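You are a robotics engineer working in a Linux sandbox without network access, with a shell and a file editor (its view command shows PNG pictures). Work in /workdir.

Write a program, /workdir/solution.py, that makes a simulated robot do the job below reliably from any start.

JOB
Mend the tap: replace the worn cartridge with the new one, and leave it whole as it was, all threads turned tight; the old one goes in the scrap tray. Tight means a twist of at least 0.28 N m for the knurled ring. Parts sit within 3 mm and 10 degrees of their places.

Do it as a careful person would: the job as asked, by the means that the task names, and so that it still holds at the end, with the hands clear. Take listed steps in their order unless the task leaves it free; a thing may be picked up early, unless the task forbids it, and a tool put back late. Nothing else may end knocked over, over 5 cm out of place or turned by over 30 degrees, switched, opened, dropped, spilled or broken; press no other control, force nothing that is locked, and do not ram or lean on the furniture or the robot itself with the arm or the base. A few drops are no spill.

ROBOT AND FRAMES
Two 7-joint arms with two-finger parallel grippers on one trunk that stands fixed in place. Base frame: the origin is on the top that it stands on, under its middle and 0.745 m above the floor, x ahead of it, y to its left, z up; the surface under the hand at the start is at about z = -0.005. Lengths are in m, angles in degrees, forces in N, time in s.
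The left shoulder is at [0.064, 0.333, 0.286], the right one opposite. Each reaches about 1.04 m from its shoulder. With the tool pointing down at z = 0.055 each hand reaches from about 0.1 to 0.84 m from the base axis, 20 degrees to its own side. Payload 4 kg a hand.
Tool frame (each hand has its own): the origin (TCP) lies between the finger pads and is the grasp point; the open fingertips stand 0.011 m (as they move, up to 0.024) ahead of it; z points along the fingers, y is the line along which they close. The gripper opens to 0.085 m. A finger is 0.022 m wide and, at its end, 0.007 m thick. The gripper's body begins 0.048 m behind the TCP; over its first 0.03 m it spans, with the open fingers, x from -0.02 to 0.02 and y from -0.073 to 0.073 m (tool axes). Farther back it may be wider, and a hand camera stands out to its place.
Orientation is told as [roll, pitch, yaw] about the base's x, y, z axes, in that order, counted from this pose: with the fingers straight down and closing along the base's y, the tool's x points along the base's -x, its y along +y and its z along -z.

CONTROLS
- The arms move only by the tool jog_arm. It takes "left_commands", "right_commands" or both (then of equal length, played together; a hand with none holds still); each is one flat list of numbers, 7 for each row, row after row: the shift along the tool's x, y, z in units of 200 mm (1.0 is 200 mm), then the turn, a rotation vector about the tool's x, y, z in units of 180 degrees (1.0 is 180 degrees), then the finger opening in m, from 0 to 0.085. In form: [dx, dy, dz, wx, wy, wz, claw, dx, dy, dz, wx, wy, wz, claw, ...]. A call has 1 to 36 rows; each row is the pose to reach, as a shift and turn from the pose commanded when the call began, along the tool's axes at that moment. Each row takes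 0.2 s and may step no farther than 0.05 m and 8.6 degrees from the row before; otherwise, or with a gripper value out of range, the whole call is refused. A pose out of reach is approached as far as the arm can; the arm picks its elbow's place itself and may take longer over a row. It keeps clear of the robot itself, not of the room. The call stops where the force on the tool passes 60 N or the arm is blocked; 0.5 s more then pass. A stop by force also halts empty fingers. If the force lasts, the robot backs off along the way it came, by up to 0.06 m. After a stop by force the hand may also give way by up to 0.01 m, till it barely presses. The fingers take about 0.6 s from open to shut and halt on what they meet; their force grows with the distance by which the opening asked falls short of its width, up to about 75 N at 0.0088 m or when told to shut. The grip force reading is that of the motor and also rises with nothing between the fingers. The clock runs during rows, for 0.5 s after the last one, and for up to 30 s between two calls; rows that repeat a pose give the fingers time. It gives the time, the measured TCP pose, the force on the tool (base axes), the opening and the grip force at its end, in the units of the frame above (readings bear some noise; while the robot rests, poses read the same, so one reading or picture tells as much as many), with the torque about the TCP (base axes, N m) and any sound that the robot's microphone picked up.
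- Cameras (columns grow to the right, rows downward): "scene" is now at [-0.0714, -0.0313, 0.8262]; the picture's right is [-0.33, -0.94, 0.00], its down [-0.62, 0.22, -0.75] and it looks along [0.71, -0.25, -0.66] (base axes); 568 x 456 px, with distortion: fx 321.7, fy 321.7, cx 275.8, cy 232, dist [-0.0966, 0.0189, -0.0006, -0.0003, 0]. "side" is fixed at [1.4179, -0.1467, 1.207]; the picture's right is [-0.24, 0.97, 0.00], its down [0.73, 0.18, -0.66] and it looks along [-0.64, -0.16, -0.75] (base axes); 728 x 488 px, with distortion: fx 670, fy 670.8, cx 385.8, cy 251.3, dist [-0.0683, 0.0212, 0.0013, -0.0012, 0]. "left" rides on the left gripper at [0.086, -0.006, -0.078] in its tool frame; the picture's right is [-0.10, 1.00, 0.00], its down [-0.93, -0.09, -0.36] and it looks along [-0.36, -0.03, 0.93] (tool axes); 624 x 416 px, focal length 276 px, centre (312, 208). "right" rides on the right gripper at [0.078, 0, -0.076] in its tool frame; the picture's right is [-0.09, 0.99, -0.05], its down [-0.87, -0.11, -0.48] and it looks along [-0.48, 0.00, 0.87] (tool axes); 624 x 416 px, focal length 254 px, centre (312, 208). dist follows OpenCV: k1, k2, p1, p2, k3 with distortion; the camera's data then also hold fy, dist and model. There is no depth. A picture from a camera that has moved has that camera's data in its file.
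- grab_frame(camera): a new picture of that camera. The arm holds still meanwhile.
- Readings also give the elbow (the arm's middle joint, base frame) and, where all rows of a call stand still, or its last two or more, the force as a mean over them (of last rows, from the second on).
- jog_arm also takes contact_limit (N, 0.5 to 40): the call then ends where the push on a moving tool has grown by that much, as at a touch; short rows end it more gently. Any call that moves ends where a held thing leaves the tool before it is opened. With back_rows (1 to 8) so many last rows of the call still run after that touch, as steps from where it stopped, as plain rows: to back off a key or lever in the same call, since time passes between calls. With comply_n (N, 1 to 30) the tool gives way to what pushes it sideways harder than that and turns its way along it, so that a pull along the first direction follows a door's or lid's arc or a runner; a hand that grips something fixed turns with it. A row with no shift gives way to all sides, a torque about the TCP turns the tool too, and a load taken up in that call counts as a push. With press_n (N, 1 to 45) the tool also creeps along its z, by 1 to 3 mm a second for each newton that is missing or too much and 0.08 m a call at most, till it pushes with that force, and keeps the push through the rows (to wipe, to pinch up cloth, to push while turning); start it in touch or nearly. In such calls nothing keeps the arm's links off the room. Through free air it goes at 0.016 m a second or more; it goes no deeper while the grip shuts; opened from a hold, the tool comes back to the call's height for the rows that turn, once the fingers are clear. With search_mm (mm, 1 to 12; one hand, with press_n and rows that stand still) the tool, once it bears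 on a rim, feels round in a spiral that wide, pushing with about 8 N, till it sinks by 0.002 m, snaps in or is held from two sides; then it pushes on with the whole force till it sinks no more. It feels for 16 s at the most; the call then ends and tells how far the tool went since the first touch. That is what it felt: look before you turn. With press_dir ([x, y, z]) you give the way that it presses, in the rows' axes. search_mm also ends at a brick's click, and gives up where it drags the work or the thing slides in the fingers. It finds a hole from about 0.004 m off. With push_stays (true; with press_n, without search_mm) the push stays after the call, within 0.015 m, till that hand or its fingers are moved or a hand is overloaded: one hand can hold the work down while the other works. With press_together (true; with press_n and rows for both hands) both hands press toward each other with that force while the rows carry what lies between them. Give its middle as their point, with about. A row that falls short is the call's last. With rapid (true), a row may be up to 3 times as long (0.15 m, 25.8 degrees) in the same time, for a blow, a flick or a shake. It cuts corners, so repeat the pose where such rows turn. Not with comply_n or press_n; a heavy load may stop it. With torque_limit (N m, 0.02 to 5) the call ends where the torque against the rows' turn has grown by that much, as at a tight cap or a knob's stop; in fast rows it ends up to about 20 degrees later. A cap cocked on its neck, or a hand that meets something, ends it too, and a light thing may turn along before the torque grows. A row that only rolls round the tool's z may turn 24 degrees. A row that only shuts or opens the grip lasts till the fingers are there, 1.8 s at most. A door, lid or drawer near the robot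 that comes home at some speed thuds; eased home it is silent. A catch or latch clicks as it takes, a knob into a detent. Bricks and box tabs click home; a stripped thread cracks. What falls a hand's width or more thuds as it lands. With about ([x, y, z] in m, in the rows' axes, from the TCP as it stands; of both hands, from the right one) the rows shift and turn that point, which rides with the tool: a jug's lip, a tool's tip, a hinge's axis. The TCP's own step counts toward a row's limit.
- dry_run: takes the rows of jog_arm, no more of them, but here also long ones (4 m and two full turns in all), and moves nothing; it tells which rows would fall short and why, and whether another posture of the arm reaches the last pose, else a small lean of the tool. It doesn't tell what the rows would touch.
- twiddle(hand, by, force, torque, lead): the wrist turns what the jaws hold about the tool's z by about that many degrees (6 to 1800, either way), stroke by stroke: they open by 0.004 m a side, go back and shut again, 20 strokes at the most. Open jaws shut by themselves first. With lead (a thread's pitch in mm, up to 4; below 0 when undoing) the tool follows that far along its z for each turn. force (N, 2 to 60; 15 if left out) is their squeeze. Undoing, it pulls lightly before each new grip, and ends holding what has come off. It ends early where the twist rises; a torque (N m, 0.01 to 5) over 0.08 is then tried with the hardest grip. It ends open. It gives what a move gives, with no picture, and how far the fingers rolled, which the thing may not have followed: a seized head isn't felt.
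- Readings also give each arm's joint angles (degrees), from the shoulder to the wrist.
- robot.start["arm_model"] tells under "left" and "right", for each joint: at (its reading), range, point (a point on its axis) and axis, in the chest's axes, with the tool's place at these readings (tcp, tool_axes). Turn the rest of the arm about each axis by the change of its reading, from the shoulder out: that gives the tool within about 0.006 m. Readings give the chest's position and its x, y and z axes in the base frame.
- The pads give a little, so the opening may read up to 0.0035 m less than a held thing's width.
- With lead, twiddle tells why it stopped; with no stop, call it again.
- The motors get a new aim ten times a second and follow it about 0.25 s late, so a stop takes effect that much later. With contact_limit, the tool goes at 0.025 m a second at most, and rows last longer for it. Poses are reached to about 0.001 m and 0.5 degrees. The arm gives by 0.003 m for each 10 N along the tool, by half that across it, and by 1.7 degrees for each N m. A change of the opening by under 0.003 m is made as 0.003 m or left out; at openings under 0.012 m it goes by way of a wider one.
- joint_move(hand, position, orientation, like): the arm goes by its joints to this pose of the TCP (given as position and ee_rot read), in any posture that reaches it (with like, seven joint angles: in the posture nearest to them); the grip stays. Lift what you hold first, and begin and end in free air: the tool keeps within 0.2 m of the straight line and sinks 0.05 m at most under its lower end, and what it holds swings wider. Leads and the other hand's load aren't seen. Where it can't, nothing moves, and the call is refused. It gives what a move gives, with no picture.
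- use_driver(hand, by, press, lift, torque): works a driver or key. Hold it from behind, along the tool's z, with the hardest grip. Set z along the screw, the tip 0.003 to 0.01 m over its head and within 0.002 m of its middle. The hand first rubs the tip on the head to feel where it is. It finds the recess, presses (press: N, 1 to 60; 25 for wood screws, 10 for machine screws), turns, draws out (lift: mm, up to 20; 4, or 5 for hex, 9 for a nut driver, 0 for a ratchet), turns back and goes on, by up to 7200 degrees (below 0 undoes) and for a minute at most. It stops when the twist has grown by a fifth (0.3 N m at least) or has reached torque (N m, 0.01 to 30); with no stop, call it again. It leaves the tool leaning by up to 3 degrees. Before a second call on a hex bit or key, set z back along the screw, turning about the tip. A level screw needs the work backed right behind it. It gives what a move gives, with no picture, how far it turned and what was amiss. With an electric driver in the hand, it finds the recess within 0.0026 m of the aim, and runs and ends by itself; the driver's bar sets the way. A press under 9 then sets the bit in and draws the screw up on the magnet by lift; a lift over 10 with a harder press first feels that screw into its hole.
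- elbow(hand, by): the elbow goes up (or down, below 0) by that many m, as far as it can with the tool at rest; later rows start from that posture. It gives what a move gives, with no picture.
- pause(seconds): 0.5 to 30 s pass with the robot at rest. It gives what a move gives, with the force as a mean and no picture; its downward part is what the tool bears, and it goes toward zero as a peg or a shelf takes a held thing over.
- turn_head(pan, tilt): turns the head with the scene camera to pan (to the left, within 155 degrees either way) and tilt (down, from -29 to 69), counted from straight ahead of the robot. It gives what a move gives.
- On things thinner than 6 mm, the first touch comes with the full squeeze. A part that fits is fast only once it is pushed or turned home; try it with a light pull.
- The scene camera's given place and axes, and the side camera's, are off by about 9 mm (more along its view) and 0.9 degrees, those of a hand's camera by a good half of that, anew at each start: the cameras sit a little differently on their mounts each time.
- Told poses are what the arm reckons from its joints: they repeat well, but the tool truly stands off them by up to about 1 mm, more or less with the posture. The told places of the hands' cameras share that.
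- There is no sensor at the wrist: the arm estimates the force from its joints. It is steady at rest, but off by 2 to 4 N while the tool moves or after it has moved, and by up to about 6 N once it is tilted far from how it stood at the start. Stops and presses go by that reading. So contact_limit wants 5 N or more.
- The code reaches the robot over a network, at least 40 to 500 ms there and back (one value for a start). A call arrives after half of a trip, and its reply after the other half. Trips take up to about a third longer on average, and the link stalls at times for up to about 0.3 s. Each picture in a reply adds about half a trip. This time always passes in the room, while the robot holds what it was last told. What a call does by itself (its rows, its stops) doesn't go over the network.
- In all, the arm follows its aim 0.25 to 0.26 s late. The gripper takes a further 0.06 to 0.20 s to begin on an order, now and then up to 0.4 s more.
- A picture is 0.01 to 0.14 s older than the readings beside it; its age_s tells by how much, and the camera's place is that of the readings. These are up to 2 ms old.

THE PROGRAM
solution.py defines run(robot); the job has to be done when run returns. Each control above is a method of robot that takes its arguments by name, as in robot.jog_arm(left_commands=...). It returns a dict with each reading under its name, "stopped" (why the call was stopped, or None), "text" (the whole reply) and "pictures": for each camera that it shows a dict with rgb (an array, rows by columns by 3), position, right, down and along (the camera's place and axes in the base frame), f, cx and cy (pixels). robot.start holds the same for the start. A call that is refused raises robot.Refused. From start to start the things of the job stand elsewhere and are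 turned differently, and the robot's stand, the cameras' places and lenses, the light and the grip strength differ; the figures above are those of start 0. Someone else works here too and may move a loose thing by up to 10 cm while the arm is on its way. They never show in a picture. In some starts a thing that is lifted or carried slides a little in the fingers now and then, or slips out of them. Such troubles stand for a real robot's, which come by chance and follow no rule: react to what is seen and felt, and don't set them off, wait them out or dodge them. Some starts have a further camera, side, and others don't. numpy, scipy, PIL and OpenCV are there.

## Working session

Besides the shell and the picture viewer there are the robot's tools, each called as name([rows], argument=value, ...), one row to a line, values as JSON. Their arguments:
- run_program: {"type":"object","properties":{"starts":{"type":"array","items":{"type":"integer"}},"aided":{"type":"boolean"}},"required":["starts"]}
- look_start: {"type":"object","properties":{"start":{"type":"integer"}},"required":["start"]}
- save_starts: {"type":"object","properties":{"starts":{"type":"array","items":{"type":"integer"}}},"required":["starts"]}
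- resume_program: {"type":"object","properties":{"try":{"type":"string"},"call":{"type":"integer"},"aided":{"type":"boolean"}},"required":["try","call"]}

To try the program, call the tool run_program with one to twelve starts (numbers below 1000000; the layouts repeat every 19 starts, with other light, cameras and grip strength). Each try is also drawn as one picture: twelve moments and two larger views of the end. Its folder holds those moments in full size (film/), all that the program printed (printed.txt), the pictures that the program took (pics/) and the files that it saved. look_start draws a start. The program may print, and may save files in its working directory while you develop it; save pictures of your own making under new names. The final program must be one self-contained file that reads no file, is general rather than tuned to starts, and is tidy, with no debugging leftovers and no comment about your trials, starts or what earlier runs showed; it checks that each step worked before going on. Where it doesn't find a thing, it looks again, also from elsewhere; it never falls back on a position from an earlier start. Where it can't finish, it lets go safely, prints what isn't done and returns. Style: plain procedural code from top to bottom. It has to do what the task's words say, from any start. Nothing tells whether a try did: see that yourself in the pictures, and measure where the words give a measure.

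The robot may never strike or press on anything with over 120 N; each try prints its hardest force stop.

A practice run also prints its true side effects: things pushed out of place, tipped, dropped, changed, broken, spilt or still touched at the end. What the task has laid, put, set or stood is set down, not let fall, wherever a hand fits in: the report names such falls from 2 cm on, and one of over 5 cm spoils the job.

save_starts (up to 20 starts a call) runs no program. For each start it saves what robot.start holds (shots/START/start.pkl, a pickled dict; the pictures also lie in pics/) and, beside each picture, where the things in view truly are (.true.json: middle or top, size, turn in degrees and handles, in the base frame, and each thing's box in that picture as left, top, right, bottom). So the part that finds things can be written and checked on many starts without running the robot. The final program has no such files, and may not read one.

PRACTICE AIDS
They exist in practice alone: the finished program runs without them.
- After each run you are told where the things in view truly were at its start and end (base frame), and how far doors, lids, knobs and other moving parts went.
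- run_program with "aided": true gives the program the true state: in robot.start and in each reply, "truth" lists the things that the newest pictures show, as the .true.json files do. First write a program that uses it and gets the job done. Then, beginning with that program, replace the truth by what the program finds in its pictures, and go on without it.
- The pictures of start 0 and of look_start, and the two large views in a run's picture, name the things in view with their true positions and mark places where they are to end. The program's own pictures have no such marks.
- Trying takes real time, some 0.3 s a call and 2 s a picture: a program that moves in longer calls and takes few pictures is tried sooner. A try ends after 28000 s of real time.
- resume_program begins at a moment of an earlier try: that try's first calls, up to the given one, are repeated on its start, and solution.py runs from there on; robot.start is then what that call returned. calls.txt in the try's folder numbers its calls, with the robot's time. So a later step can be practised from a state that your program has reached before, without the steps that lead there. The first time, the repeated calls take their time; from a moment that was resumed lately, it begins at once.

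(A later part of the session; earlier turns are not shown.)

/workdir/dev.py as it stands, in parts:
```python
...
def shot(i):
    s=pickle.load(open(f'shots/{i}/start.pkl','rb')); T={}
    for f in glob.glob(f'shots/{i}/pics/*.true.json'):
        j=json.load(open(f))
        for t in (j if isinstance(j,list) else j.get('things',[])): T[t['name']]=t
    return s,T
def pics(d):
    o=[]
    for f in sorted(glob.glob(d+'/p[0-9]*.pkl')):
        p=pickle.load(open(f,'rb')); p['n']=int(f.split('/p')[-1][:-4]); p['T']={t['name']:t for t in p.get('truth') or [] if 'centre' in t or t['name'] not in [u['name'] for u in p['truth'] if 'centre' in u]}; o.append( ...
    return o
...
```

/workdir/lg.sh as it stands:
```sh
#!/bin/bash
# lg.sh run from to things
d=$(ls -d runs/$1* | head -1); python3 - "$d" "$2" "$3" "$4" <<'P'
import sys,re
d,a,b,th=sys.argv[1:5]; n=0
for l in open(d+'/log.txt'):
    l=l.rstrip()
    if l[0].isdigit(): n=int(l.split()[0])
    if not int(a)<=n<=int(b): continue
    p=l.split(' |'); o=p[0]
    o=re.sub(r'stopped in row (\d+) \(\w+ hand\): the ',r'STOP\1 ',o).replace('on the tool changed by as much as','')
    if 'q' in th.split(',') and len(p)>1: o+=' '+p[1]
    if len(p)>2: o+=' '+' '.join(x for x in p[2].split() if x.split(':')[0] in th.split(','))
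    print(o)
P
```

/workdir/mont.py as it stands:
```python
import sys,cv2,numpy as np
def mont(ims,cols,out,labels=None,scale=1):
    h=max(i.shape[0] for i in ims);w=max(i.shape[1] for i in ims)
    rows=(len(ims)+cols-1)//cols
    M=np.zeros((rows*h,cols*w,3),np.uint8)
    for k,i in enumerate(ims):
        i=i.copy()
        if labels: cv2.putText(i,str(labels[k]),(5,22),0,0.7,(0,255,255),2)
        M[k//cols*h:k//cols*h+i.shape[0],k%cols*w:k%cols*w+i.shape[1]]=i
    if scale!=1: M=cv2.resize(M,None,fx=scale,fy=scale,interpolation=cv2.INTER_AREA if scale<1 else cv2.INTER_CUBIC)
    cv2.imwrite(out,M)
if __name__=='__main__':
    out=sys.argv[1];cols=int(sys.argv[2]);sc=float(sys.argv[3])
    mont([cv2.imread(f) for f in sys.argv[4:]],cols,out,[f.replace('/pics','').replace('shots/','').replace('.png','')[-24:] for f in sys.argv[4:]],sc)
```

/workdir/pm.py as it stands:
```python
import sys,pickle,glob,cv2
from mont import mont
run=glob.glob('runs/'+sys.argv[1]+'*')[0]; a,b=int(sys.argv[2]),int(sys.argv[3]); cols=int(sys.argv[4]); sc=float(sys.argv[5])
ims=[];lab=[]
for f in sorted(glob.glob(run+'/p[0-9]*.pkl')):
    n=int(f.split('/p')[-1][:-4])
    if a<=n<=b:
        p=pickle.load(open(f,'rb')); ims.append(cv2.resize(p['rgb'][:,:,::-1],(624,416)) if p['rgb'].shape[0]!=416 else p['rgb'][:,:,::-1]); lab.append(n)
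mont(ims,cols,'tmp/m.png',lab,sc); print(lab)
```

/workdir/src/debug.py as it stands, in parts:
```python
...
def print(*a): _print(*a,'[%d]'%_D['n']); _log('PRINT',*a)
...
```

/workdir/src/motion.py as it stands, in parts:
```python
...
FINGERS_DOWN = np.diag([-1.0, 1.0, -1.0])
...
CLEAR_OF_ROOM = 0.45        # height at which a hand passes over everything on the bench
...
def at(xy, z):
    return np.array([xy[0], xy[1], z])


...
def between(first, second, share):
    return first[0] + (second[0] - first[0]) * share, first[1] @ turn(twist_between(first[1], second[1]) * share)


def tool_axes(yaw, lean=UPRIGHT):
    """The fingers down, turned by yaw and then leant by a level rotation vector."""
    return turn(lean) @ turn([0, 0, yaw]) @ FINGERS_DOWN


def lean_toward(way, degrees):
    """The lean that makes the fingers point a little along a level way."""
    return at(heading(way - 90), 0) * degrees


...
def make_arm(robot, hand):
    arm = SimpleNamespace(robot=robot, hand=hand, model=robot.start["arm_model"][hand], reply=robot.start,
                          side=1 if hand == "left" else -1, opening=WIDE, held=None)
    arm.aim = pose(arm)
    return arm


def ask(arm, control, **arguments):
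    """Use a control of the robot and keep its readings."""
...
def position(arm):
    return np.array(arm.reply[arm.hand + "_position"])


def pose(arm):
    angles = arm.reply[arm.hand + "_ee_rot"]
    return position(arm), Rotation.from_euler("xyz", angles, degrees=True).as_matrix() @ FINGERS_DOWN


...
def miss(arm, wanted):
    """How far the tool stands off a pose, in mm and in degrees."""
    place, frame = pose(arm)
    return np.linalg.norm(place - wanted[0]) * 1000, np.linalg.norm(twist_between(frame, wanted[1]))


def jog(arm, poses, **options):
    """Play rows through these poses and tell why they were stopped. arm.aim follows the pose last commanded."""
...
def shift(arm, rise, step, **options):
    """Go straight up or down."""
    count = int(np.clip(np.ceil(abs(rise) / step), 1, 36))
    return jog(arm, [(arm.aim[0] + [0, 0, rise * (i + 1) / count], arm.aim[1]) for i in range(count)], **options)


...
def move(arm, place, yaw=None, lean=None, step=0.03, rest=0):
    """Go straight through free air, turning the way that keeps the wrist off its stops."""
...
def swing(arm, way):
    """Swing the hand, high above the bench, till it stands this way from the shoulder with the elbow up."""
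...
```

View /workdir/tmp/m.png

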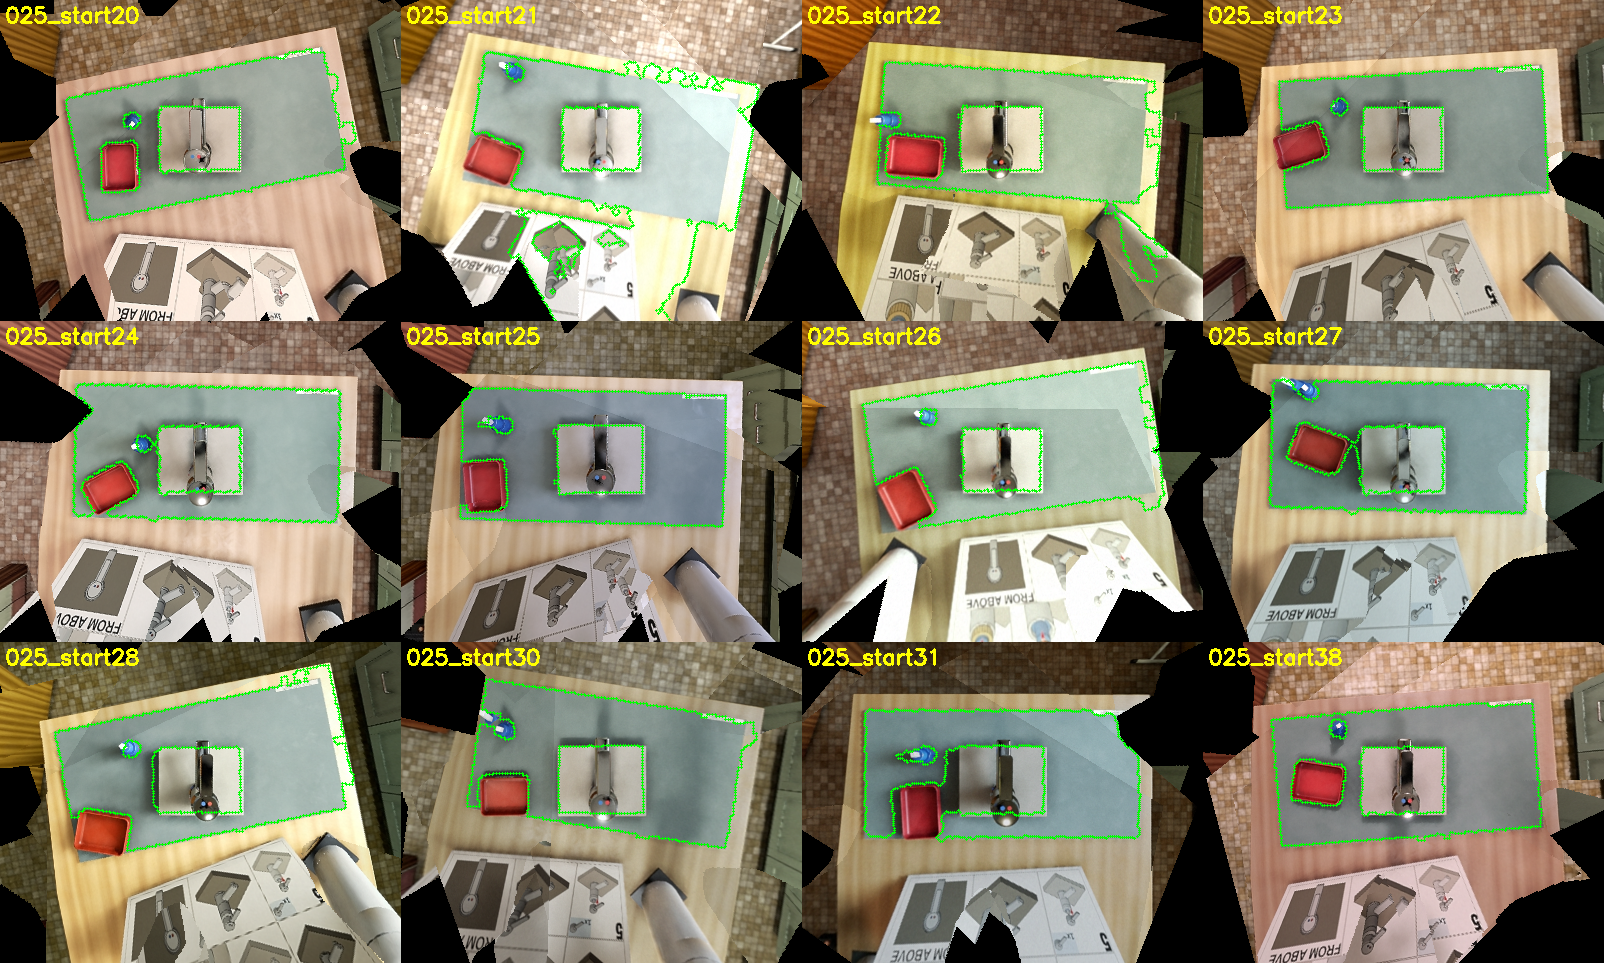

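```bash
cd /workdir && cat runs/025_start38/printed.txt runs/025_start23/printed.txt runs/024_start10/printed.txt | cut -c1-200; n=$(grep -o 'slipped.*\[[0-9]*' runs/025_start38/printed.txt | grep -o '[0-9]*$'); ./lg.sh 025_start38 $((n-4)) $((n+5)) leve | cut -c1-260;  n=$(grep -o 'slipped.*\[[0-9]*' runs/025_start23/printed.txt | grep -o '[0-9]*$'); ./lg.sh 025_start23 $((n-3)) $((n+8)) chro | cut -c1-260; n=$(grep -o 'slipped.*\[[0-9]*' runs/024_start10/printed.txt | grep -o '[0-9]*$'); ./lg.sh 024_start10 $((n-2)) $((n+5)) leve | cut -c1-260
```

```text
Trying to take the lever off: a part slipped out of the fingers. [44]
Trying to take the lever off: the lever is not to be found. [68]
Trying to take the lever off: the lever is not to be found. [92]
Trying to take the lever off: the lever is not to be found. [118]
Not done: take the lever off; take the dome off; unscrew the ring; put the worn cartridge in the tray; put the new cartridge in; screw the ring tight; put the dome on; put the lever on; check the whol
Trying to take the dome off: a part slipped out of the fingers. [92]
The tap is mended, and the worn cartridge is in the tray. [417]
Trying to take the lever off: a part slipped out of the fingers. [71]
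Trying to put the lever on: the lever is no longer where it was seen. [491]
Trying to put the lever on: the lever is no longer where it was seen. [499]
Trying to put the lever on: the lever is no longer where it was seen. [507]
Trying to put the lever on: the lever is no longer where it was seen. [515]
Not done: put the lever on; check the whole tap. [518]
40 move<move_exactly<squeeze t 82.7 [607.5 -399.0 165.2] [0.2 0.1 136.2] F [2.1 0.2 0.2] T [-0.12 0.2 0.06] w 55.2   leve:630,-421,154/46/0
41 move<move_exactly<squeeze t 84.1 [606.9 -399.6 165.3] [-0.3 0.0 136.7] F [2.7 0.4 -1.2] T [-0.13 0.28 -0.19] w 55.2   leve:630,-421,154/46/0
42 grip<squeeze<take_off t 85.8 [607.0 -399.2 165.4] [-0.4 0.0 136.7] F [1.4 0.6 -1.0] T [-0.04 0.12 -0.12] w 41.3   leve:630,-421,154/46/0
43 pull<draw_out<take_off t 89.7 [606.7 -399.1 186.6] [-0.4 0.0 136.7] F [2.2 -0.1 -4.1] T [-0.04 0.38 -0.25] w 41.3  {'heard': 'pop'} leve:630,-421,176/46/0
## free_place ('lever', array([ 0.482, -0.524]))
44 move<rise<travel t 91.0 [606.7 -399.2 227.6] [-0.3 -0.3 136.7] F [1.4 -0.8 -1.9] T [0.11 0.16 -0.15] w 3.1 STOP3 held thing left the tool;(M)  leve:656,-465,94/40/144
## PRINT Trying to take the lever off: a part slipped out of the fingers.
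45 ease<get_clear t 91.8 [606.7 -399.3 227.5] [-0.3 -0.3 136.7] F [1.3 -0.7 -1.9] T [0.09 0.14 -0.14] w 0.0   leve:610,-483,49/136/90
46 grip<get_clear t 92.8 [606.7 -399.3 227.5] [-0.3 -0.3 136.7] F [1.4 -0.6 -1.8] T [0.09 0.15 -0.14] w 12.0   leve:610,-483,49/136/90
47 move<travel<hover t 93.8 [606.8 -399.2 227.5] [0.2 -0.1 136.7] F [1.0 0.1 -2.0] T [-0.06 0.07 -0.17] w 12.0   leve:610,-483,49/136/90
48 pic right look<follow_tap<take_off
## track_slab namespace(place=array([ 0.6066, -0.3993]), yaw=np.float64(-43.46595612651783), floor=np.float64(0.0019522302433069565), scale=np.float64(0.9997376403372068))
49 move<take_off<put_aside t 95.0 [606.7 -399.2 227.3] [0.2 -0.1 136.7] F [0.9 -0.1 -1.9] T [-0.03 0.07 -0.16] w 54.7   leve:610,-483,49/136/90
89 swing<release_tap<draw_out t 180.8 [291.9 716.4 450.0] [0.2 0.0 -121.1] F [1.1 -1.8 -0.9] T [0.28 -0.02 -0.07] w 0.0   chro:562,-305,142/45/0
90 swing<release_tap<draw_out t 183.0 [59.8 780.5 449.4] [0.2 -0.2 -90.0] F [0.5 -0.7 -1.3] T [0.06 0.09 0.01] w 0.0   chro:562,-305,142/45/0
## free_place ('dome', array([ 0.6212, -0.1205]))
## grip_yaws ('dome', [np.float64(239.46974844726316), np.float64(149.46974844726316)])
91 move<rise<travel t 185.1 [560.7 -305.6 227.7] [0.0 0.1 47.9] F [0.0 1.5 -0.9] T [-0.24 0.08 -0.18] w 46.4   chro:561,-305,213/45/0
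92 move<travel<hover t 188.9 [621.4 -120.8 227.0] [0.0 0.0 149.6] F [-1.0 1.3 -0.3] T [-0.28 -0.11 -0.06] w 35.5 STOP15 held thing left the tool(M) {'heard': 'thud'} chro:624,-78,13/157/1
## PRINT Trying to take the dome off: a part slipped out of the fingers.
93 ease<get_clear t 189.8 [621.5 -120.8 226.9] [0.0 -0.1 149.6] F [-1.5 2.0 -0.7] T [-0.35 -0.18 -0.1] w 0.0   chro:623,-78,12/159/0
94 grip<get_clear t 191.1 [621.4 -120.8 226.8] [0.0 -0.1 149.6] F [-1.4 2.0 -0.8] T [-0.36 -0.17 -0.09] w 12.0   chro:623,-78,12/159/0
95 move<travel<hover t 193.3 [560.5 -306.3 227.5] [-0.4 0.0 134.4] F [-0.2 2.3 0.0] T [-0.17 0.13 -0.1] w 12.0   chro:623,-78,12/159/0
96 pic right look<follow_tap<take_off
## track_slab namespace(place=array([ 0.5614, -0.3058]), yaw=np.float64(-45.51671584608411), floor=np.float64(0.002272494361141127), scale=np.float64(0.9530340824151049))
97 move<take_off<put_aside t 196.7 [561.3 -305.8 228.0] [0.2 -0.1 47.5] F [-0.3 0.5 1.3] T [-0.07 0.02 -0.13] w 59.7   chro:623,-78,12/159/0
98 move<come_over<take_off t 198.2 [560.9 -305.8 167.5] [0.2 -0.1 47.7] F [-1.1 1.0 0.0] T [-0.12 -0.04 0.04] w 59.7   chro:623,-78,12/159/0
99 touch_down<squeeze<take_off t 201.4 [561.4 -305.7 136.8] [0.2 -0.1 47.7] F [0.4 0.3 0.5] T [0.01 0.12 0.08] w 59.7   chro:623,-78,12/159/0
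100 move<move_exactly<squeeze t 202.9 [561.4 -305.7 136.9] [0.2 -0.1 47.7] F [0.5 0.4 0.6] T [0.01 0.13 0.07] w 59.7   chro:623,-78,12/159/0
69 swing<release_tap<draw_out t 143.9 [364.8 661.6 449.5] [0.0 -0.1 -132.2] F [-0.5 -1.4 -1.9] T [0.18 -0.11 -0.25] w 0.0   leve:527,-106,167/70/0
70 swing<release_tap<draw_out t 146.8 [59.9 779.3 449.4] [0.2 -0.1 -90.1] F [-0.6 -1.7 -0.3] T [0.44 -0.13 -0.16] w 0.0   leve:526,-106,167/70/0
## free_place ('lever', array([ 0.4466, -0.2598]))
71 move<rise<travel t 148.1 [495.2 -94.5 224.9] [0.0 0.4 160.3] F [1.0 0.8 0.1] T [-0.35 0.15 -0.04] w 6.0 STOP3 held thing left the tool;(M)  leve:554,-104,77/-54/16
## PRINT Trying to take the lever off: a part slipped out of the fingers.
72 ease<get_clear t 148.9 [495.3 -94.5 224.7] [0.0 0.3 160.3] F [1.0 0.4 0.2] T [-0.33 0.2 -0.1] w 0.0   leve:564,-83,58/-54/20
73 grip<get_clear t 150.0 [495.2 -94.5 224.7] [0.0 0.3 160.3] F [1.0 0.5 0.2] T [-0.34 0.21 -0.09] w 12.0   leve:564,-83,58/-54/20
74 move<travel<hover t 151.1 [496.7 -95.4 224.7] [0.0 0.3 160.3] F [0.8 0.3 0.3] T [-0.3 0.09 -0.16] w 12.0   leve:564,-83,58/-54/20
75 pic right look<follow_tap<take_off
## track_slab namespace(place=array([ 0.4966, -0.0955]), yaw=np.float64(-19.718926342634326), floor=np.float64(-0.0003363256803560991), scale=np.float64(0.9636016472291619))
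76 move<take_off<put_aside t 153.2 [496.9 -95.3 224.8] [0.3 -0.1 160.3] F [1.8 0.5 1.6] T [-0.2 0.3 -0.05] w 53.2   leve:564,-83,58/-54/20
```

```bash
cd /workdir && python3 pm.py 025_start38 45 70 3 0.9 && python3 -c "
from dev import *
p=pics('runs/025_start38')[-1]
for t in p['truth']: print(t)
"
```

```text
[48, 58, 60, 62, 64, 66, 68]
{'name': 'new cartridge', 'centre': [0.829, -0.392, 0.038], 'size': [0.035, 0.037, 0.072], 'yaw': -100.0, 'tilt': 0, 'foot_top_z': [0.002, 0.074]}
{'name': 'chrome dome', 'centre': [0.607, -0.399, 0.127], 'size': [0.048, 0.048, 0.02], 'yaw': 46.0, 'tilt': 0, 'foot_top_z': [0.117, 0.138]}
{'name': 'tap lever', 'centre': [0.61, -0.483, 0.049], 'size': [0.041, 0.106, 0.028], 'yaw': 136.0, 'tilt': 90, 'foot_top_z': [0.021, 0.077]}
{'name': 'scrap tray', 'top': [0.767, -0.267, 0.006], 'size': [0.112, 0.085], 'yaw': 38.0}
{'name': 'mixer tap', 'centre': [0.632, -0.423, 0.06], 'size': [0.199, 0.17, 0.115], 'yaw': 46.0, 'tilt': 0, 'foot_top_z': [0.002, 0.117]}
{'name': 'tap repair board', 'centre': [0.634, -0.439, -0.001], 'size': [0.662, 0.328, 0.007], 'yaw': 51.0, 'tilt': 0, 'foot_top_z': [-0.005, 0.002]}
{'name': 'scrap tray', 'centre': [0.767, -0.267, 0.013], 'size': [0.118, 0.091, 0.022], 'yaw': 38.0, 'tilt': 0, 'foot_top_z': [0.002, 0.025]}
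{'name': 'tap leaflet', 'centre': [0.436, -0.155, 0.131], 'size': [0.43, 0.197, 0.272], 'yaw': 56.0, 'tilt': 0, 'foot_top_z': [-0.005, 0.267]}
```

View /workdir/tmp/m.png

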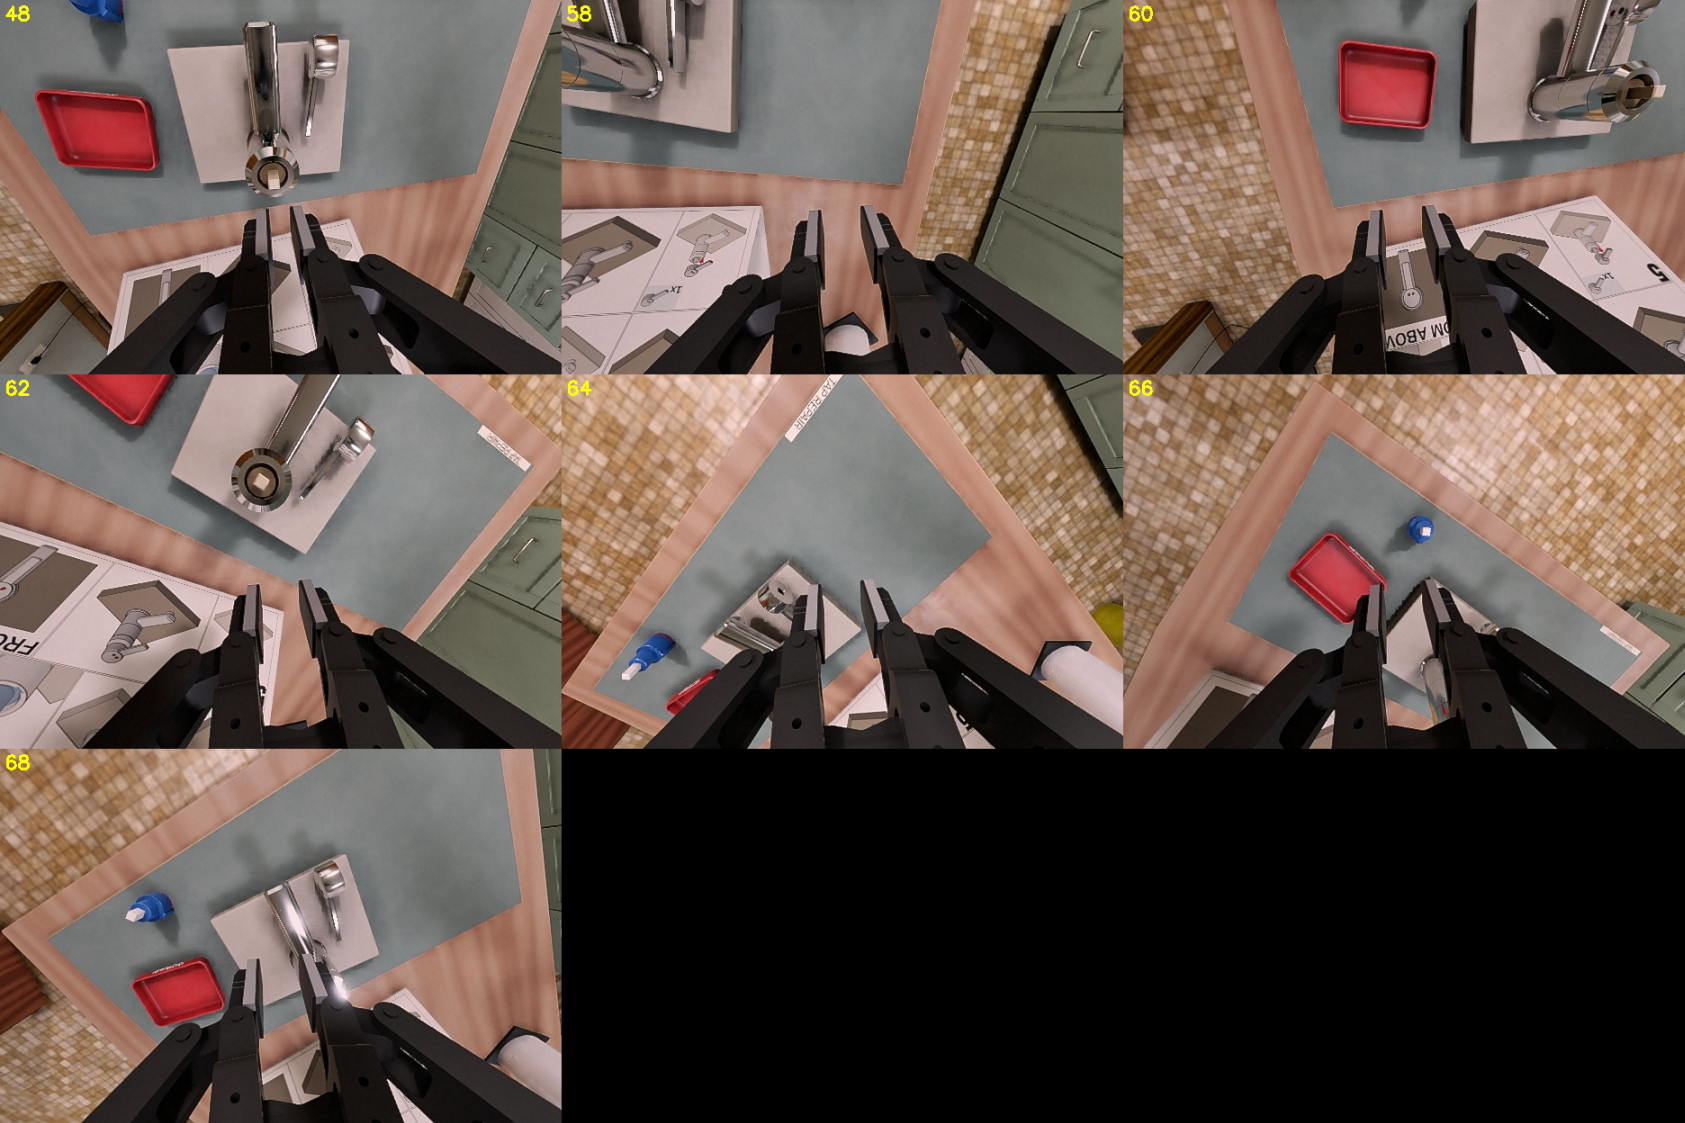

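```bash
cd /workdir && python3 -c "
from dev import *
s,T=shot(0)
for h in('left','right'):
    m=s['arm_model'][h]
    for k,v in m.items(): print(h,k,np.round(v,3).tolist())
"
cat > e3.py <<'E'

def run(robot):
    arms=[make_arm(robot,h) for h in('left','right')]
    for a in arms[::-1]: swing(a,40*a.side)
    mid=np.array([0.48,0,0.45])
    for theta,yaws in ((180,(180,90)),(90,(180,90)),(90,(-90,180)),(135,(-90,180)),(180,(90,180))):
        goal=[]
        for a,yaw in zip(arms,yaws):
            ax=tool_axes(yaw,lean_toward(-90*a.side,theta/2)); tcp=mid-ax[:,2]*0.013; goal.append((tcp,ax))
            a.opening=0.05
            try: ask(a,'joint_move',hand=a.hand,position=(tcp-0.09*ax[:,2]).tolist(),orientation=Rotation.from_matrix(ax@FINGERS_DOWN).as_euler('xyz',degrees=True).tolist(),like=[0,20,0,55,0,105,0])
            except Trouble as e: print(e); continue
            a.aim=pose(a); print(theta,a.hand,np.round(a.reply[a.hand+'_joint angles']),a.reply[a.hand+'_elbow'],a.reply['stopped'])
        for a,g in zip(arms,goal):
            s=jog(a,[between(a.aim,g,s) for s in np.linspace(0,1,7)[1:]]); print(' in',s,np.round(miss(a,g),1),a.reply[a.hand+'_contact_force'],[l for l in a.reply['text'].split('\n') if 'reach' in l or 'itself' in l])
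        robot.grab_frame(camera='scene')
        for a,g in zip(arms,goal):
            jog(a,[between(a.aim,(g[0]-0.09*g[1][:,2],g[1]),s) for s in np.linspace(0,1,4)[1:]])
E
cat src/motion.py e3.py > solution.py
```

```text
left at [54.6, 28.53, 8.78, 41.34, -4.48, 110.36, 131.53]
left range [[-175.0, 175.0], [-126.0, 126.0], [-175.0, 175.0], [2.0, 145.0], [-175.0, 175.0], [-117.0, 117.0], [-175.0, 175.0]]
left point [[0.06, 0.33, -0.128], [0.064, 0.333, 0.0], [0.128, 0.255, 0.185], [0.181, 0.169, 0.369], [0.306, 0.018, 0.441], [0.372, -0.056, 0.478], [0.372, -0.056, 0.311]]
left axis [[0.0, 0.0, -1.0], [0.815, 0.579, 0.0], [0.277, -0.389, 0.879], [0.728, 0.682, 0.073], [0.622, -0.701, 0.348], [0.748, 0.663, -0.0], [-0.0, -0.0, -1.0]]Traceback (most recent call last):
  File "<string>", line 6, in <module>
    for k,v in m.items(): print(h,k,np.round(v,3).tolist())
                                    ~~~~~~~~^^^^^
    return _wrapfunc(a, 'round', decimals=decimals, out=out)
    return _wrapit(obj, method, *args, **kwds)
    result = getattr(arr, method)(*args, **kwds)
numpy._core._exceptions._UFuncOutputCastingError: Cannot cast ufunc 'multiply' output from dtype('float64') to dtype('bool') with casting rule 'same_kind'
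```

run_program(starts=[0], aided=true)

```text
start 0: the program crashed; ended at 2 s after 1 calls; force stops 0; side effects: none; picture: runs/026_start0/film.png
truly, at the start (base frame, m): new cartridge middle [0.829, -0.392, 0.038], turned -100.0 degrees; chrome dome middle [0.607, -0.399, 0.127], turned 46.0 degrees; tap lever middle [0.63, -0.421, 0.154], turned 46.0 degrees; scrap tray top [0.767, -0.267, 0.006], turned 38.0 degrees; tap leaflet middle [0.436, -0.155, 0.131], turned 56.0 degrees
truly, at the end (base frame, m): new cartridge middle [0.829, -0.392, 0.038], turned -100.0 degrees; chrome dome middle [0.607, -0.399, 0.127], turned 46.0 degrees; tap lever middle [0.63, -0.421, 0.154], turned 46.0 degrees; scrap tray top [0.767, -0.267, 0.006], turned 38.0 degrees; tap leaflet middle [0.436, -0.155, 0.131], turned 56.0 degrees
Traceback (most recent call last):
  File "solution.py", line 354, in run
    for a in arms[::-1]: swing(a,40*a.side)
                         ~~~~~^^^^^^^^^^^^^
  File "solution.py", line 307, in swing
    move(arm, at(position(arm), CLEAR_OF_ROOM))
    ~~~~^^^^^^^^^^^^^^^^^^^^^^^^^^^^^^^^^^^^^^^
  File "solution.py", line 293, in move
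    raise Trouble("the arm fell short of a pose")
<run_path>.Trouble: the arm fell short of a pose
```

```bash
cd /workdir && cat runs/026_start0/calls.txt | cut -c1-600; python3 -c "
from dev import *
for i in range(19):
    s,T=shot(i); print(i,s['left_position'],s['left_ee_rot'],s['right_position'],s['right_ee_rot'],s['right_joint angles'])
" | head -20; head -3 runs/025_start38/log.txt | cut -c1-250;  head -5 runs/025_start21/log.txt | cut -c1-250
```

```text
1 2.0 s jog_arm
0 [0.3718, -0.0564, 0.4545] [0.0, 0.0, 0.0] [0.3108, -0.3385, 0.452] [0.0, 0.0, 0.1] [-81.5, -16.4, -53.1, 85.9, -13.5, 103.8, -153.6]
1 [0.4593, 0.0049, 0.4124] [0.0, 0.0, 0.1] [0.334, -0.3164, 0.4325] [0.0, 0.0, 0.0] [104.2, -30.0, 57.2, 89.7, 25.9, 105.9, 136.8]
2 [0.3356, 0.1698, 0.4282] [0.0, 0.0, 0.0] [0.3588, -0.1131, 0.3797] [0.0, 0.0, 0.0] [15.2, 8.9, -24.7, 84.3, 3.7, 87.6, 140.2]
3 [0.3721, -0.0539, 0.4503] [0.1, -0.1, -0.1] [0.305, -0.4491, 0.4287] [0.0, 0.0, 0.0] [-48.7, -5.2, -19.5, 88.7, -1.8, 96.2, -150.9]
4 [0.4589, -0.033, 0.3838] [0.0, 0.0, 0.0] [0.3282, -0.3222, 0.406] [0.0, 0.0, 0.0] [102.1, -31.9, 56.0, 95.5, 26.6, 102.2, 135.6]
5 [0.3678, 0.0793, 0.4108] [0.0, 0.0, 0.1] [0.3177, -0.2014, 0.4135] [0.0, 0.0, 0.1] [101.5, -12.5, 60.2, 91.8, 10.9, 94.4, 139.0]
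6 [0.3739, -0.0434, 0.4604] [0.0, 0.0, 0.0] [0.3124, -0.4445, 0.409] [0.0, 0.0, 0.0] [-89.2, -7.4, -54.3, 91.3, -6.0, 93.1, -145.2]
7 [0.4073, 0.4539, 0.3534] [0.0, -0.1, 0.0] [0.3734, 0.0454, 0.3928] [0.1, 0.0, 0.0] [50.1, 24.7, 0.2, 59.0, -0.2, 96.2, 130.1]
8 [0.4152, 0.1964, 0.3784] [0.0, 0.0, -0.2] [0.3437, -0.1541, 0.4021] [0.0, 0.0, 0.1] [12.3, 3.4, -20.8, 85.8, 1.3, 91.0, 147.0]
9 [0.376, -0.0105, 0.4421] [-0.1, 0.0, -0.3] [0.3292, -0.3209, 0.4167] [0.0, 0.0, 0.0] [102.6, -31.4, 56.0, 93.4, 26.4, 103.9, 135.9]
10 [0.4358, 0.1474, 0.3499] [0.0, 0.0, 0.0] [0.3505, -0.1365, 0.3832] [0.0, -0.1, 0.1] [13.6, 5.7, -22.4, 87.0, 2.2, 87.7, 144.1]
11 [0.369, -0.074, 0.3278] [0.0, 0.0, -0.1] [0.4152, -0.47, 0.3955] [-0.1, 0.0, 0.1] [25.7, 13.0, 61.8, 81.6, -11.4, 92.1, -144.9]
12 [0.4678, 0.2774, 0.3528] [-0.1, -0.2, 0.0] [0.3681, -0.0773, 0.3649] [0.0, 0.0, 0.0] [28.0, 12.4, -14.5, 82.2, 3.1, 85.8, 137.6]
13 [0.4573, 0.0481, 0.414] [0.0, 0.0, 0.0] [0.4319, -0.4545, 0.3348] [0.0, -0.1, 0.0] [29.2, 17.0, 64.5, 90.1, -15.5, 82.6, -143.7]
14 [0.4303, 0.1612, 0.3398] [0.0, 0.0, 0.0] [0.3459, -0.148, 0.3862] [0.0, 0.0, -0.1] [11.0, 4.3, -23.1, 87.9, 1.7, 88.2, 145.8]
15 [0.3758, 0.0137, 0.443] [0.1, 0.0, 0.1] [0.31, -0.2114, 0.4159] [0.1, 0.1, 0.2] [99.8, -14.8, 56.6, 92.7, 12.3, 95.5, 137.2]
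16 [0.3128, 0.3373, 0.4243] [0.2, 0.0, 0.0] [0.3707, 0.0624, 0.3812] [0.0, -0.1, 0.1] [50.1, 26.5, -2.5, 58.5, 1.2, 95.1, 127.8]
17 [0.3639, 0.095, 0.4129] [0.0, 0.0, 0.0] [0.3418, -0.1573, 0.4205] [0.0, 0.0, 0.0] [11.7, 3.1, -21.0, 82.8, 1.1, 94.4, 147.4]
18 [0.3829, 0.4592, 0.3778] [0.0, 0.0, -0.1] [0.3746, 0.04, 0.3166] [0.1, -0.1, -0.2] [49.3, 24.3, -0.3, 73.5, 0.1, 82.0, 130.3]
## search_slab (np.float64(0.6347686260938644), array([ 0.6043, -0.3813]), np.int64(-40))
## spot ('tray', namespace(place=array([ 0.7719, -0.2449]), yaw=39.289405822753906, sides=array([0.1276, 0.1033])))
## find_round ('new cartridge', (array([ 0.8166, -0.3638]), np.float64(0.49692040798622505)))
## search_slab (np.float64(0.6905131244659424), array([ 0.4221, -0.0188]), np.int64(10))
## spot ('tray', namespace(place=array([0.3566, 0.2277]), yaw=79.2156982421875, sides=array([0.1194, 0.0953])))
## find_round ('new cartridge', (array([0.5623, 0.2137]), np.float64(0.5654364622922073)))
## spot ('new cartridge', namespace(place=array([0.5623, 0.2137]), yaw=None))
1 move<swing<choose_hand t 4.4 [361.5 -103.8 449.9] [-1.3 2.1 -0.1] F [-0.5 -0.2 0.3] T [0.21 -0.13 -0.05] w 85.2   |q 19 13 -24 67 5 104 138 |new:576,220,39/103/0 chro:423,-22,123/100/0 leve:453,-17,148/100/0 scra:356,231,16/79/0 mixe:456,-16,59/100
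```

```bash
cd /workdir && python3 - <<'E'
s=open('src/motion.py').read()
s=s.replace("    move(arm, at(position(arm), CLEAR_OF_ROOM))\n","    shift(arm, CLEAR_OF_ROOM - position(arm)[2], 0.03)\n")
open('src/motion.py','w').write(s)
E
cat src/motion.py e3.py > solution.py
```

```text
(no output)
```

run_program(starts=[0], aided=true)

```text
start 0: the program ran to its end; ended at 94 s after 41 calls; force stops 0; side effects: none; picture: runs/027_start0/film.png
truly, at the start (base frame, m): new cartridge middle [0.829, -0.392, 0.038], turned -100.0 degrees; chrome dome middle [0.607, -0.399, 0.127], turned 46.0 degrees; tap lever middle [0.63, -0.421, 0.154], turned 46.0 degrees; scrap tray top [0.767, -0.267, 0.006], turned 38.0 degrees; tap leaflet middle [0.436, -0.155, 0.131], turned 56.0 degrees
truly, at the end (base frame, m): new cartridge middle [0.829, -0.392, 0.038], turned -100.0 degrees; chrome dome middle [0.607, -0.399, 0.127], turned 46.0 degrees; tap lever middle [0.63, -0.421, 0.154], turned 46.0 degrees; scrap tray top [0.767, -0.267, 0.006], turned 38.0 degrees; tap leaflet middle [0.436, -0.155, 0.131], turned 56.0 degrees
180 left [-41.  35. -45. 103. -70.  76.  37.] [0.236, 0.4932, 0.631] None
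<frozen runpy>:88: UserWarning: Gimbal lock detected. Setting third angle to zero since it is not possible to uniquely determine all angles.
180 right [-37.  33. -38. 104. -73.  80. -52.] [0.236, -0.4703, 0.641] None
 in None [0.8 0.2] [2.1, 3.5, 0.5] []
 in None [0.7 0.2] [-0.7, 1.4, -0.4] []
90 left [-16.  18. -32.  65. -34.  88. -16.] [0.18, 0.3709, 0.6869] None
90 right [ 25.  16.  29.  66. -53.  98. -95.] [0.1702, -0.286, 0.69] None
 in None [0.8 0.2] [2.0, 3.6, 0.3] []
 in None [0.6 0.1] [1.0, 3.2, -1.6] []
90 left [ 24.  16.  29.  66. -54.  99. -95.] [0.1709, 0.2873, 0.689] None
90 right [-15.  18. -31.  65. -35.  88. -16.] [0.18, -0.3679, 0.6869] None
 in None [1.  0.4] [1.5, 3.5, 1.3] []
 in None [0.2 0.3] [-1.1, 3.0, -0.5] []
135 left [  4.  16.  15.  89. -70.  94. -72.] [0.1807, 0.327, 0.6891] None
135 right [-36.  21. -41.  88. -55.  79.  10.] [0.1769, -0.4231, 0.6791] None
 in None [0.5 0.1] [2.1, 4.1, -0.2] []
 in None [0.3 0.1] [-1.0, 1.3, -2.0] []
180 left [-50.  44. -63. 103. -61.  64. 121.] [0.2398, 0.5552, 0.592] None
180 right [-41.  35. -44. 104. -71.  77.  38.] [0.2359, -0.49, 0.6328] None
 in None [0.7 0.2] [1.4, 2.7, 1.2] []
 in None [0.2 0.3] [-1.0, 0.1, -3.1] []
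```

View /workdir/runs/027_start0/film.png

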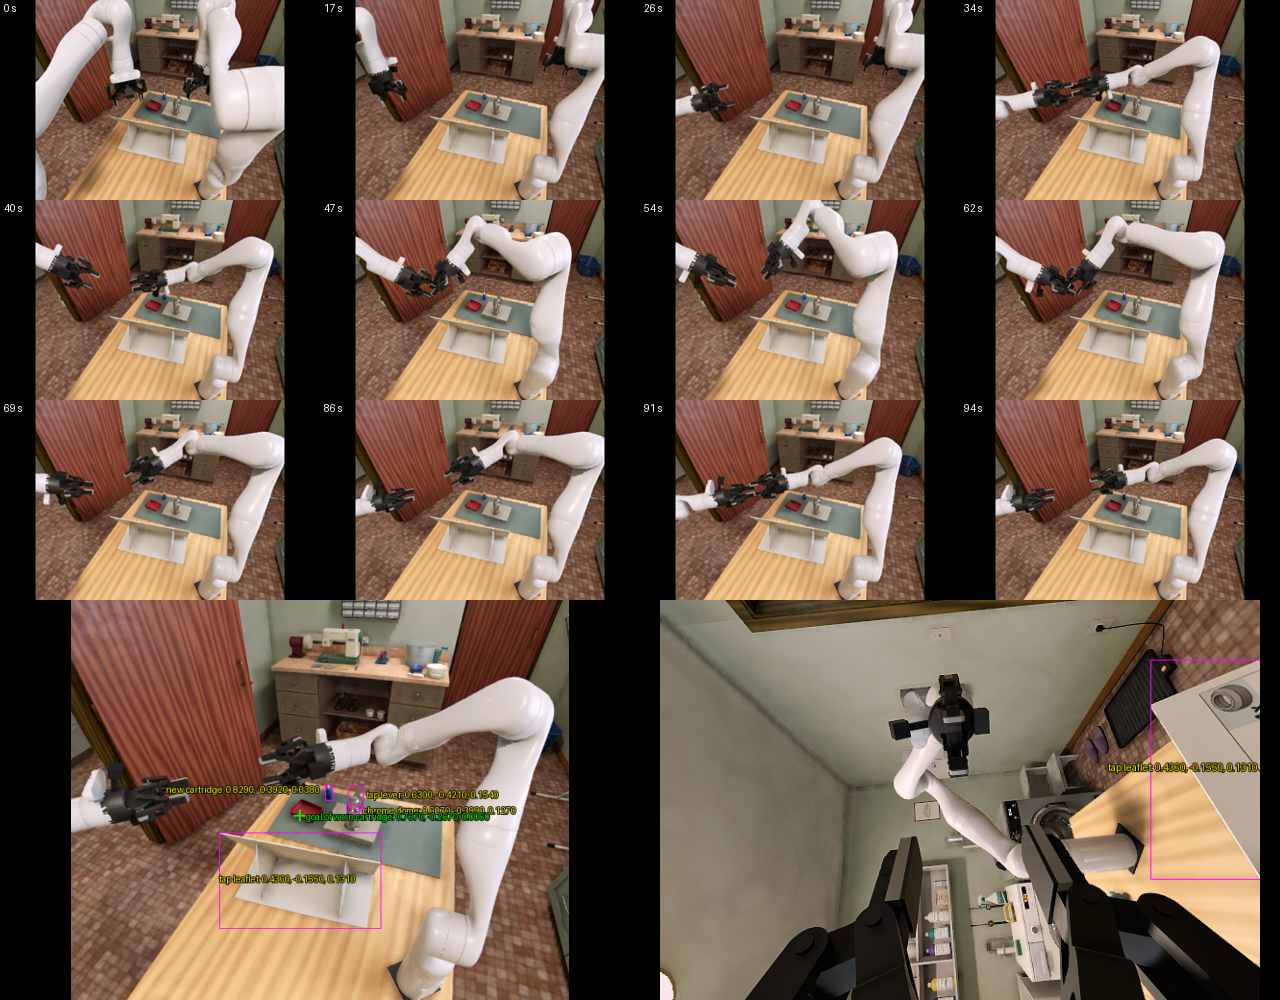

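```bash
cd /workdir && ls runs/027_start0/film runs/027_start0/pics; python3 -c "
import cv2,glob,numpy as np
a=cv2.imread('runs/027_start0/film.png')[660:800,870:1020]
fs=sorted(glob.glob('runs/027_start0/pics/*scene*.png'))
o=[cv2.resize(a,(600,560),interpolation=cv2.INTER_CUBIC)]
for f in (fs[-5],fs[-1]): o.append(cv2.resize(cv2.imread(f)[110:290,40:260],(680,560),interpolation=cv2.INTER_CUBIC))
cv2.imwrite('tmp/m.png',(255*(np.hstack(o)/255.)**0.6).astype(np.uint8))
"
```

```text
runs/027_start0/film:
00_0s.png
01_17s.png
02_26s.png
03_34s.png
04_40s.png
05_47s.png
06_54s.png
07_62s.png
08_69s.png
09_86s.png
10_91s.png
11_94s.png

runs/027_start0/pics:
000_left.json
000_left.png
000_right.json
000_right.png
000_scene.json
000_scene.png
000_side.json
000_side.png
015_scene.json
015_scene.png
024_scene.json
024_scene.png
033_scene.json
033_scene.png
041_scene.json
041_scene.png
050_scene.json
050_scene.png
```

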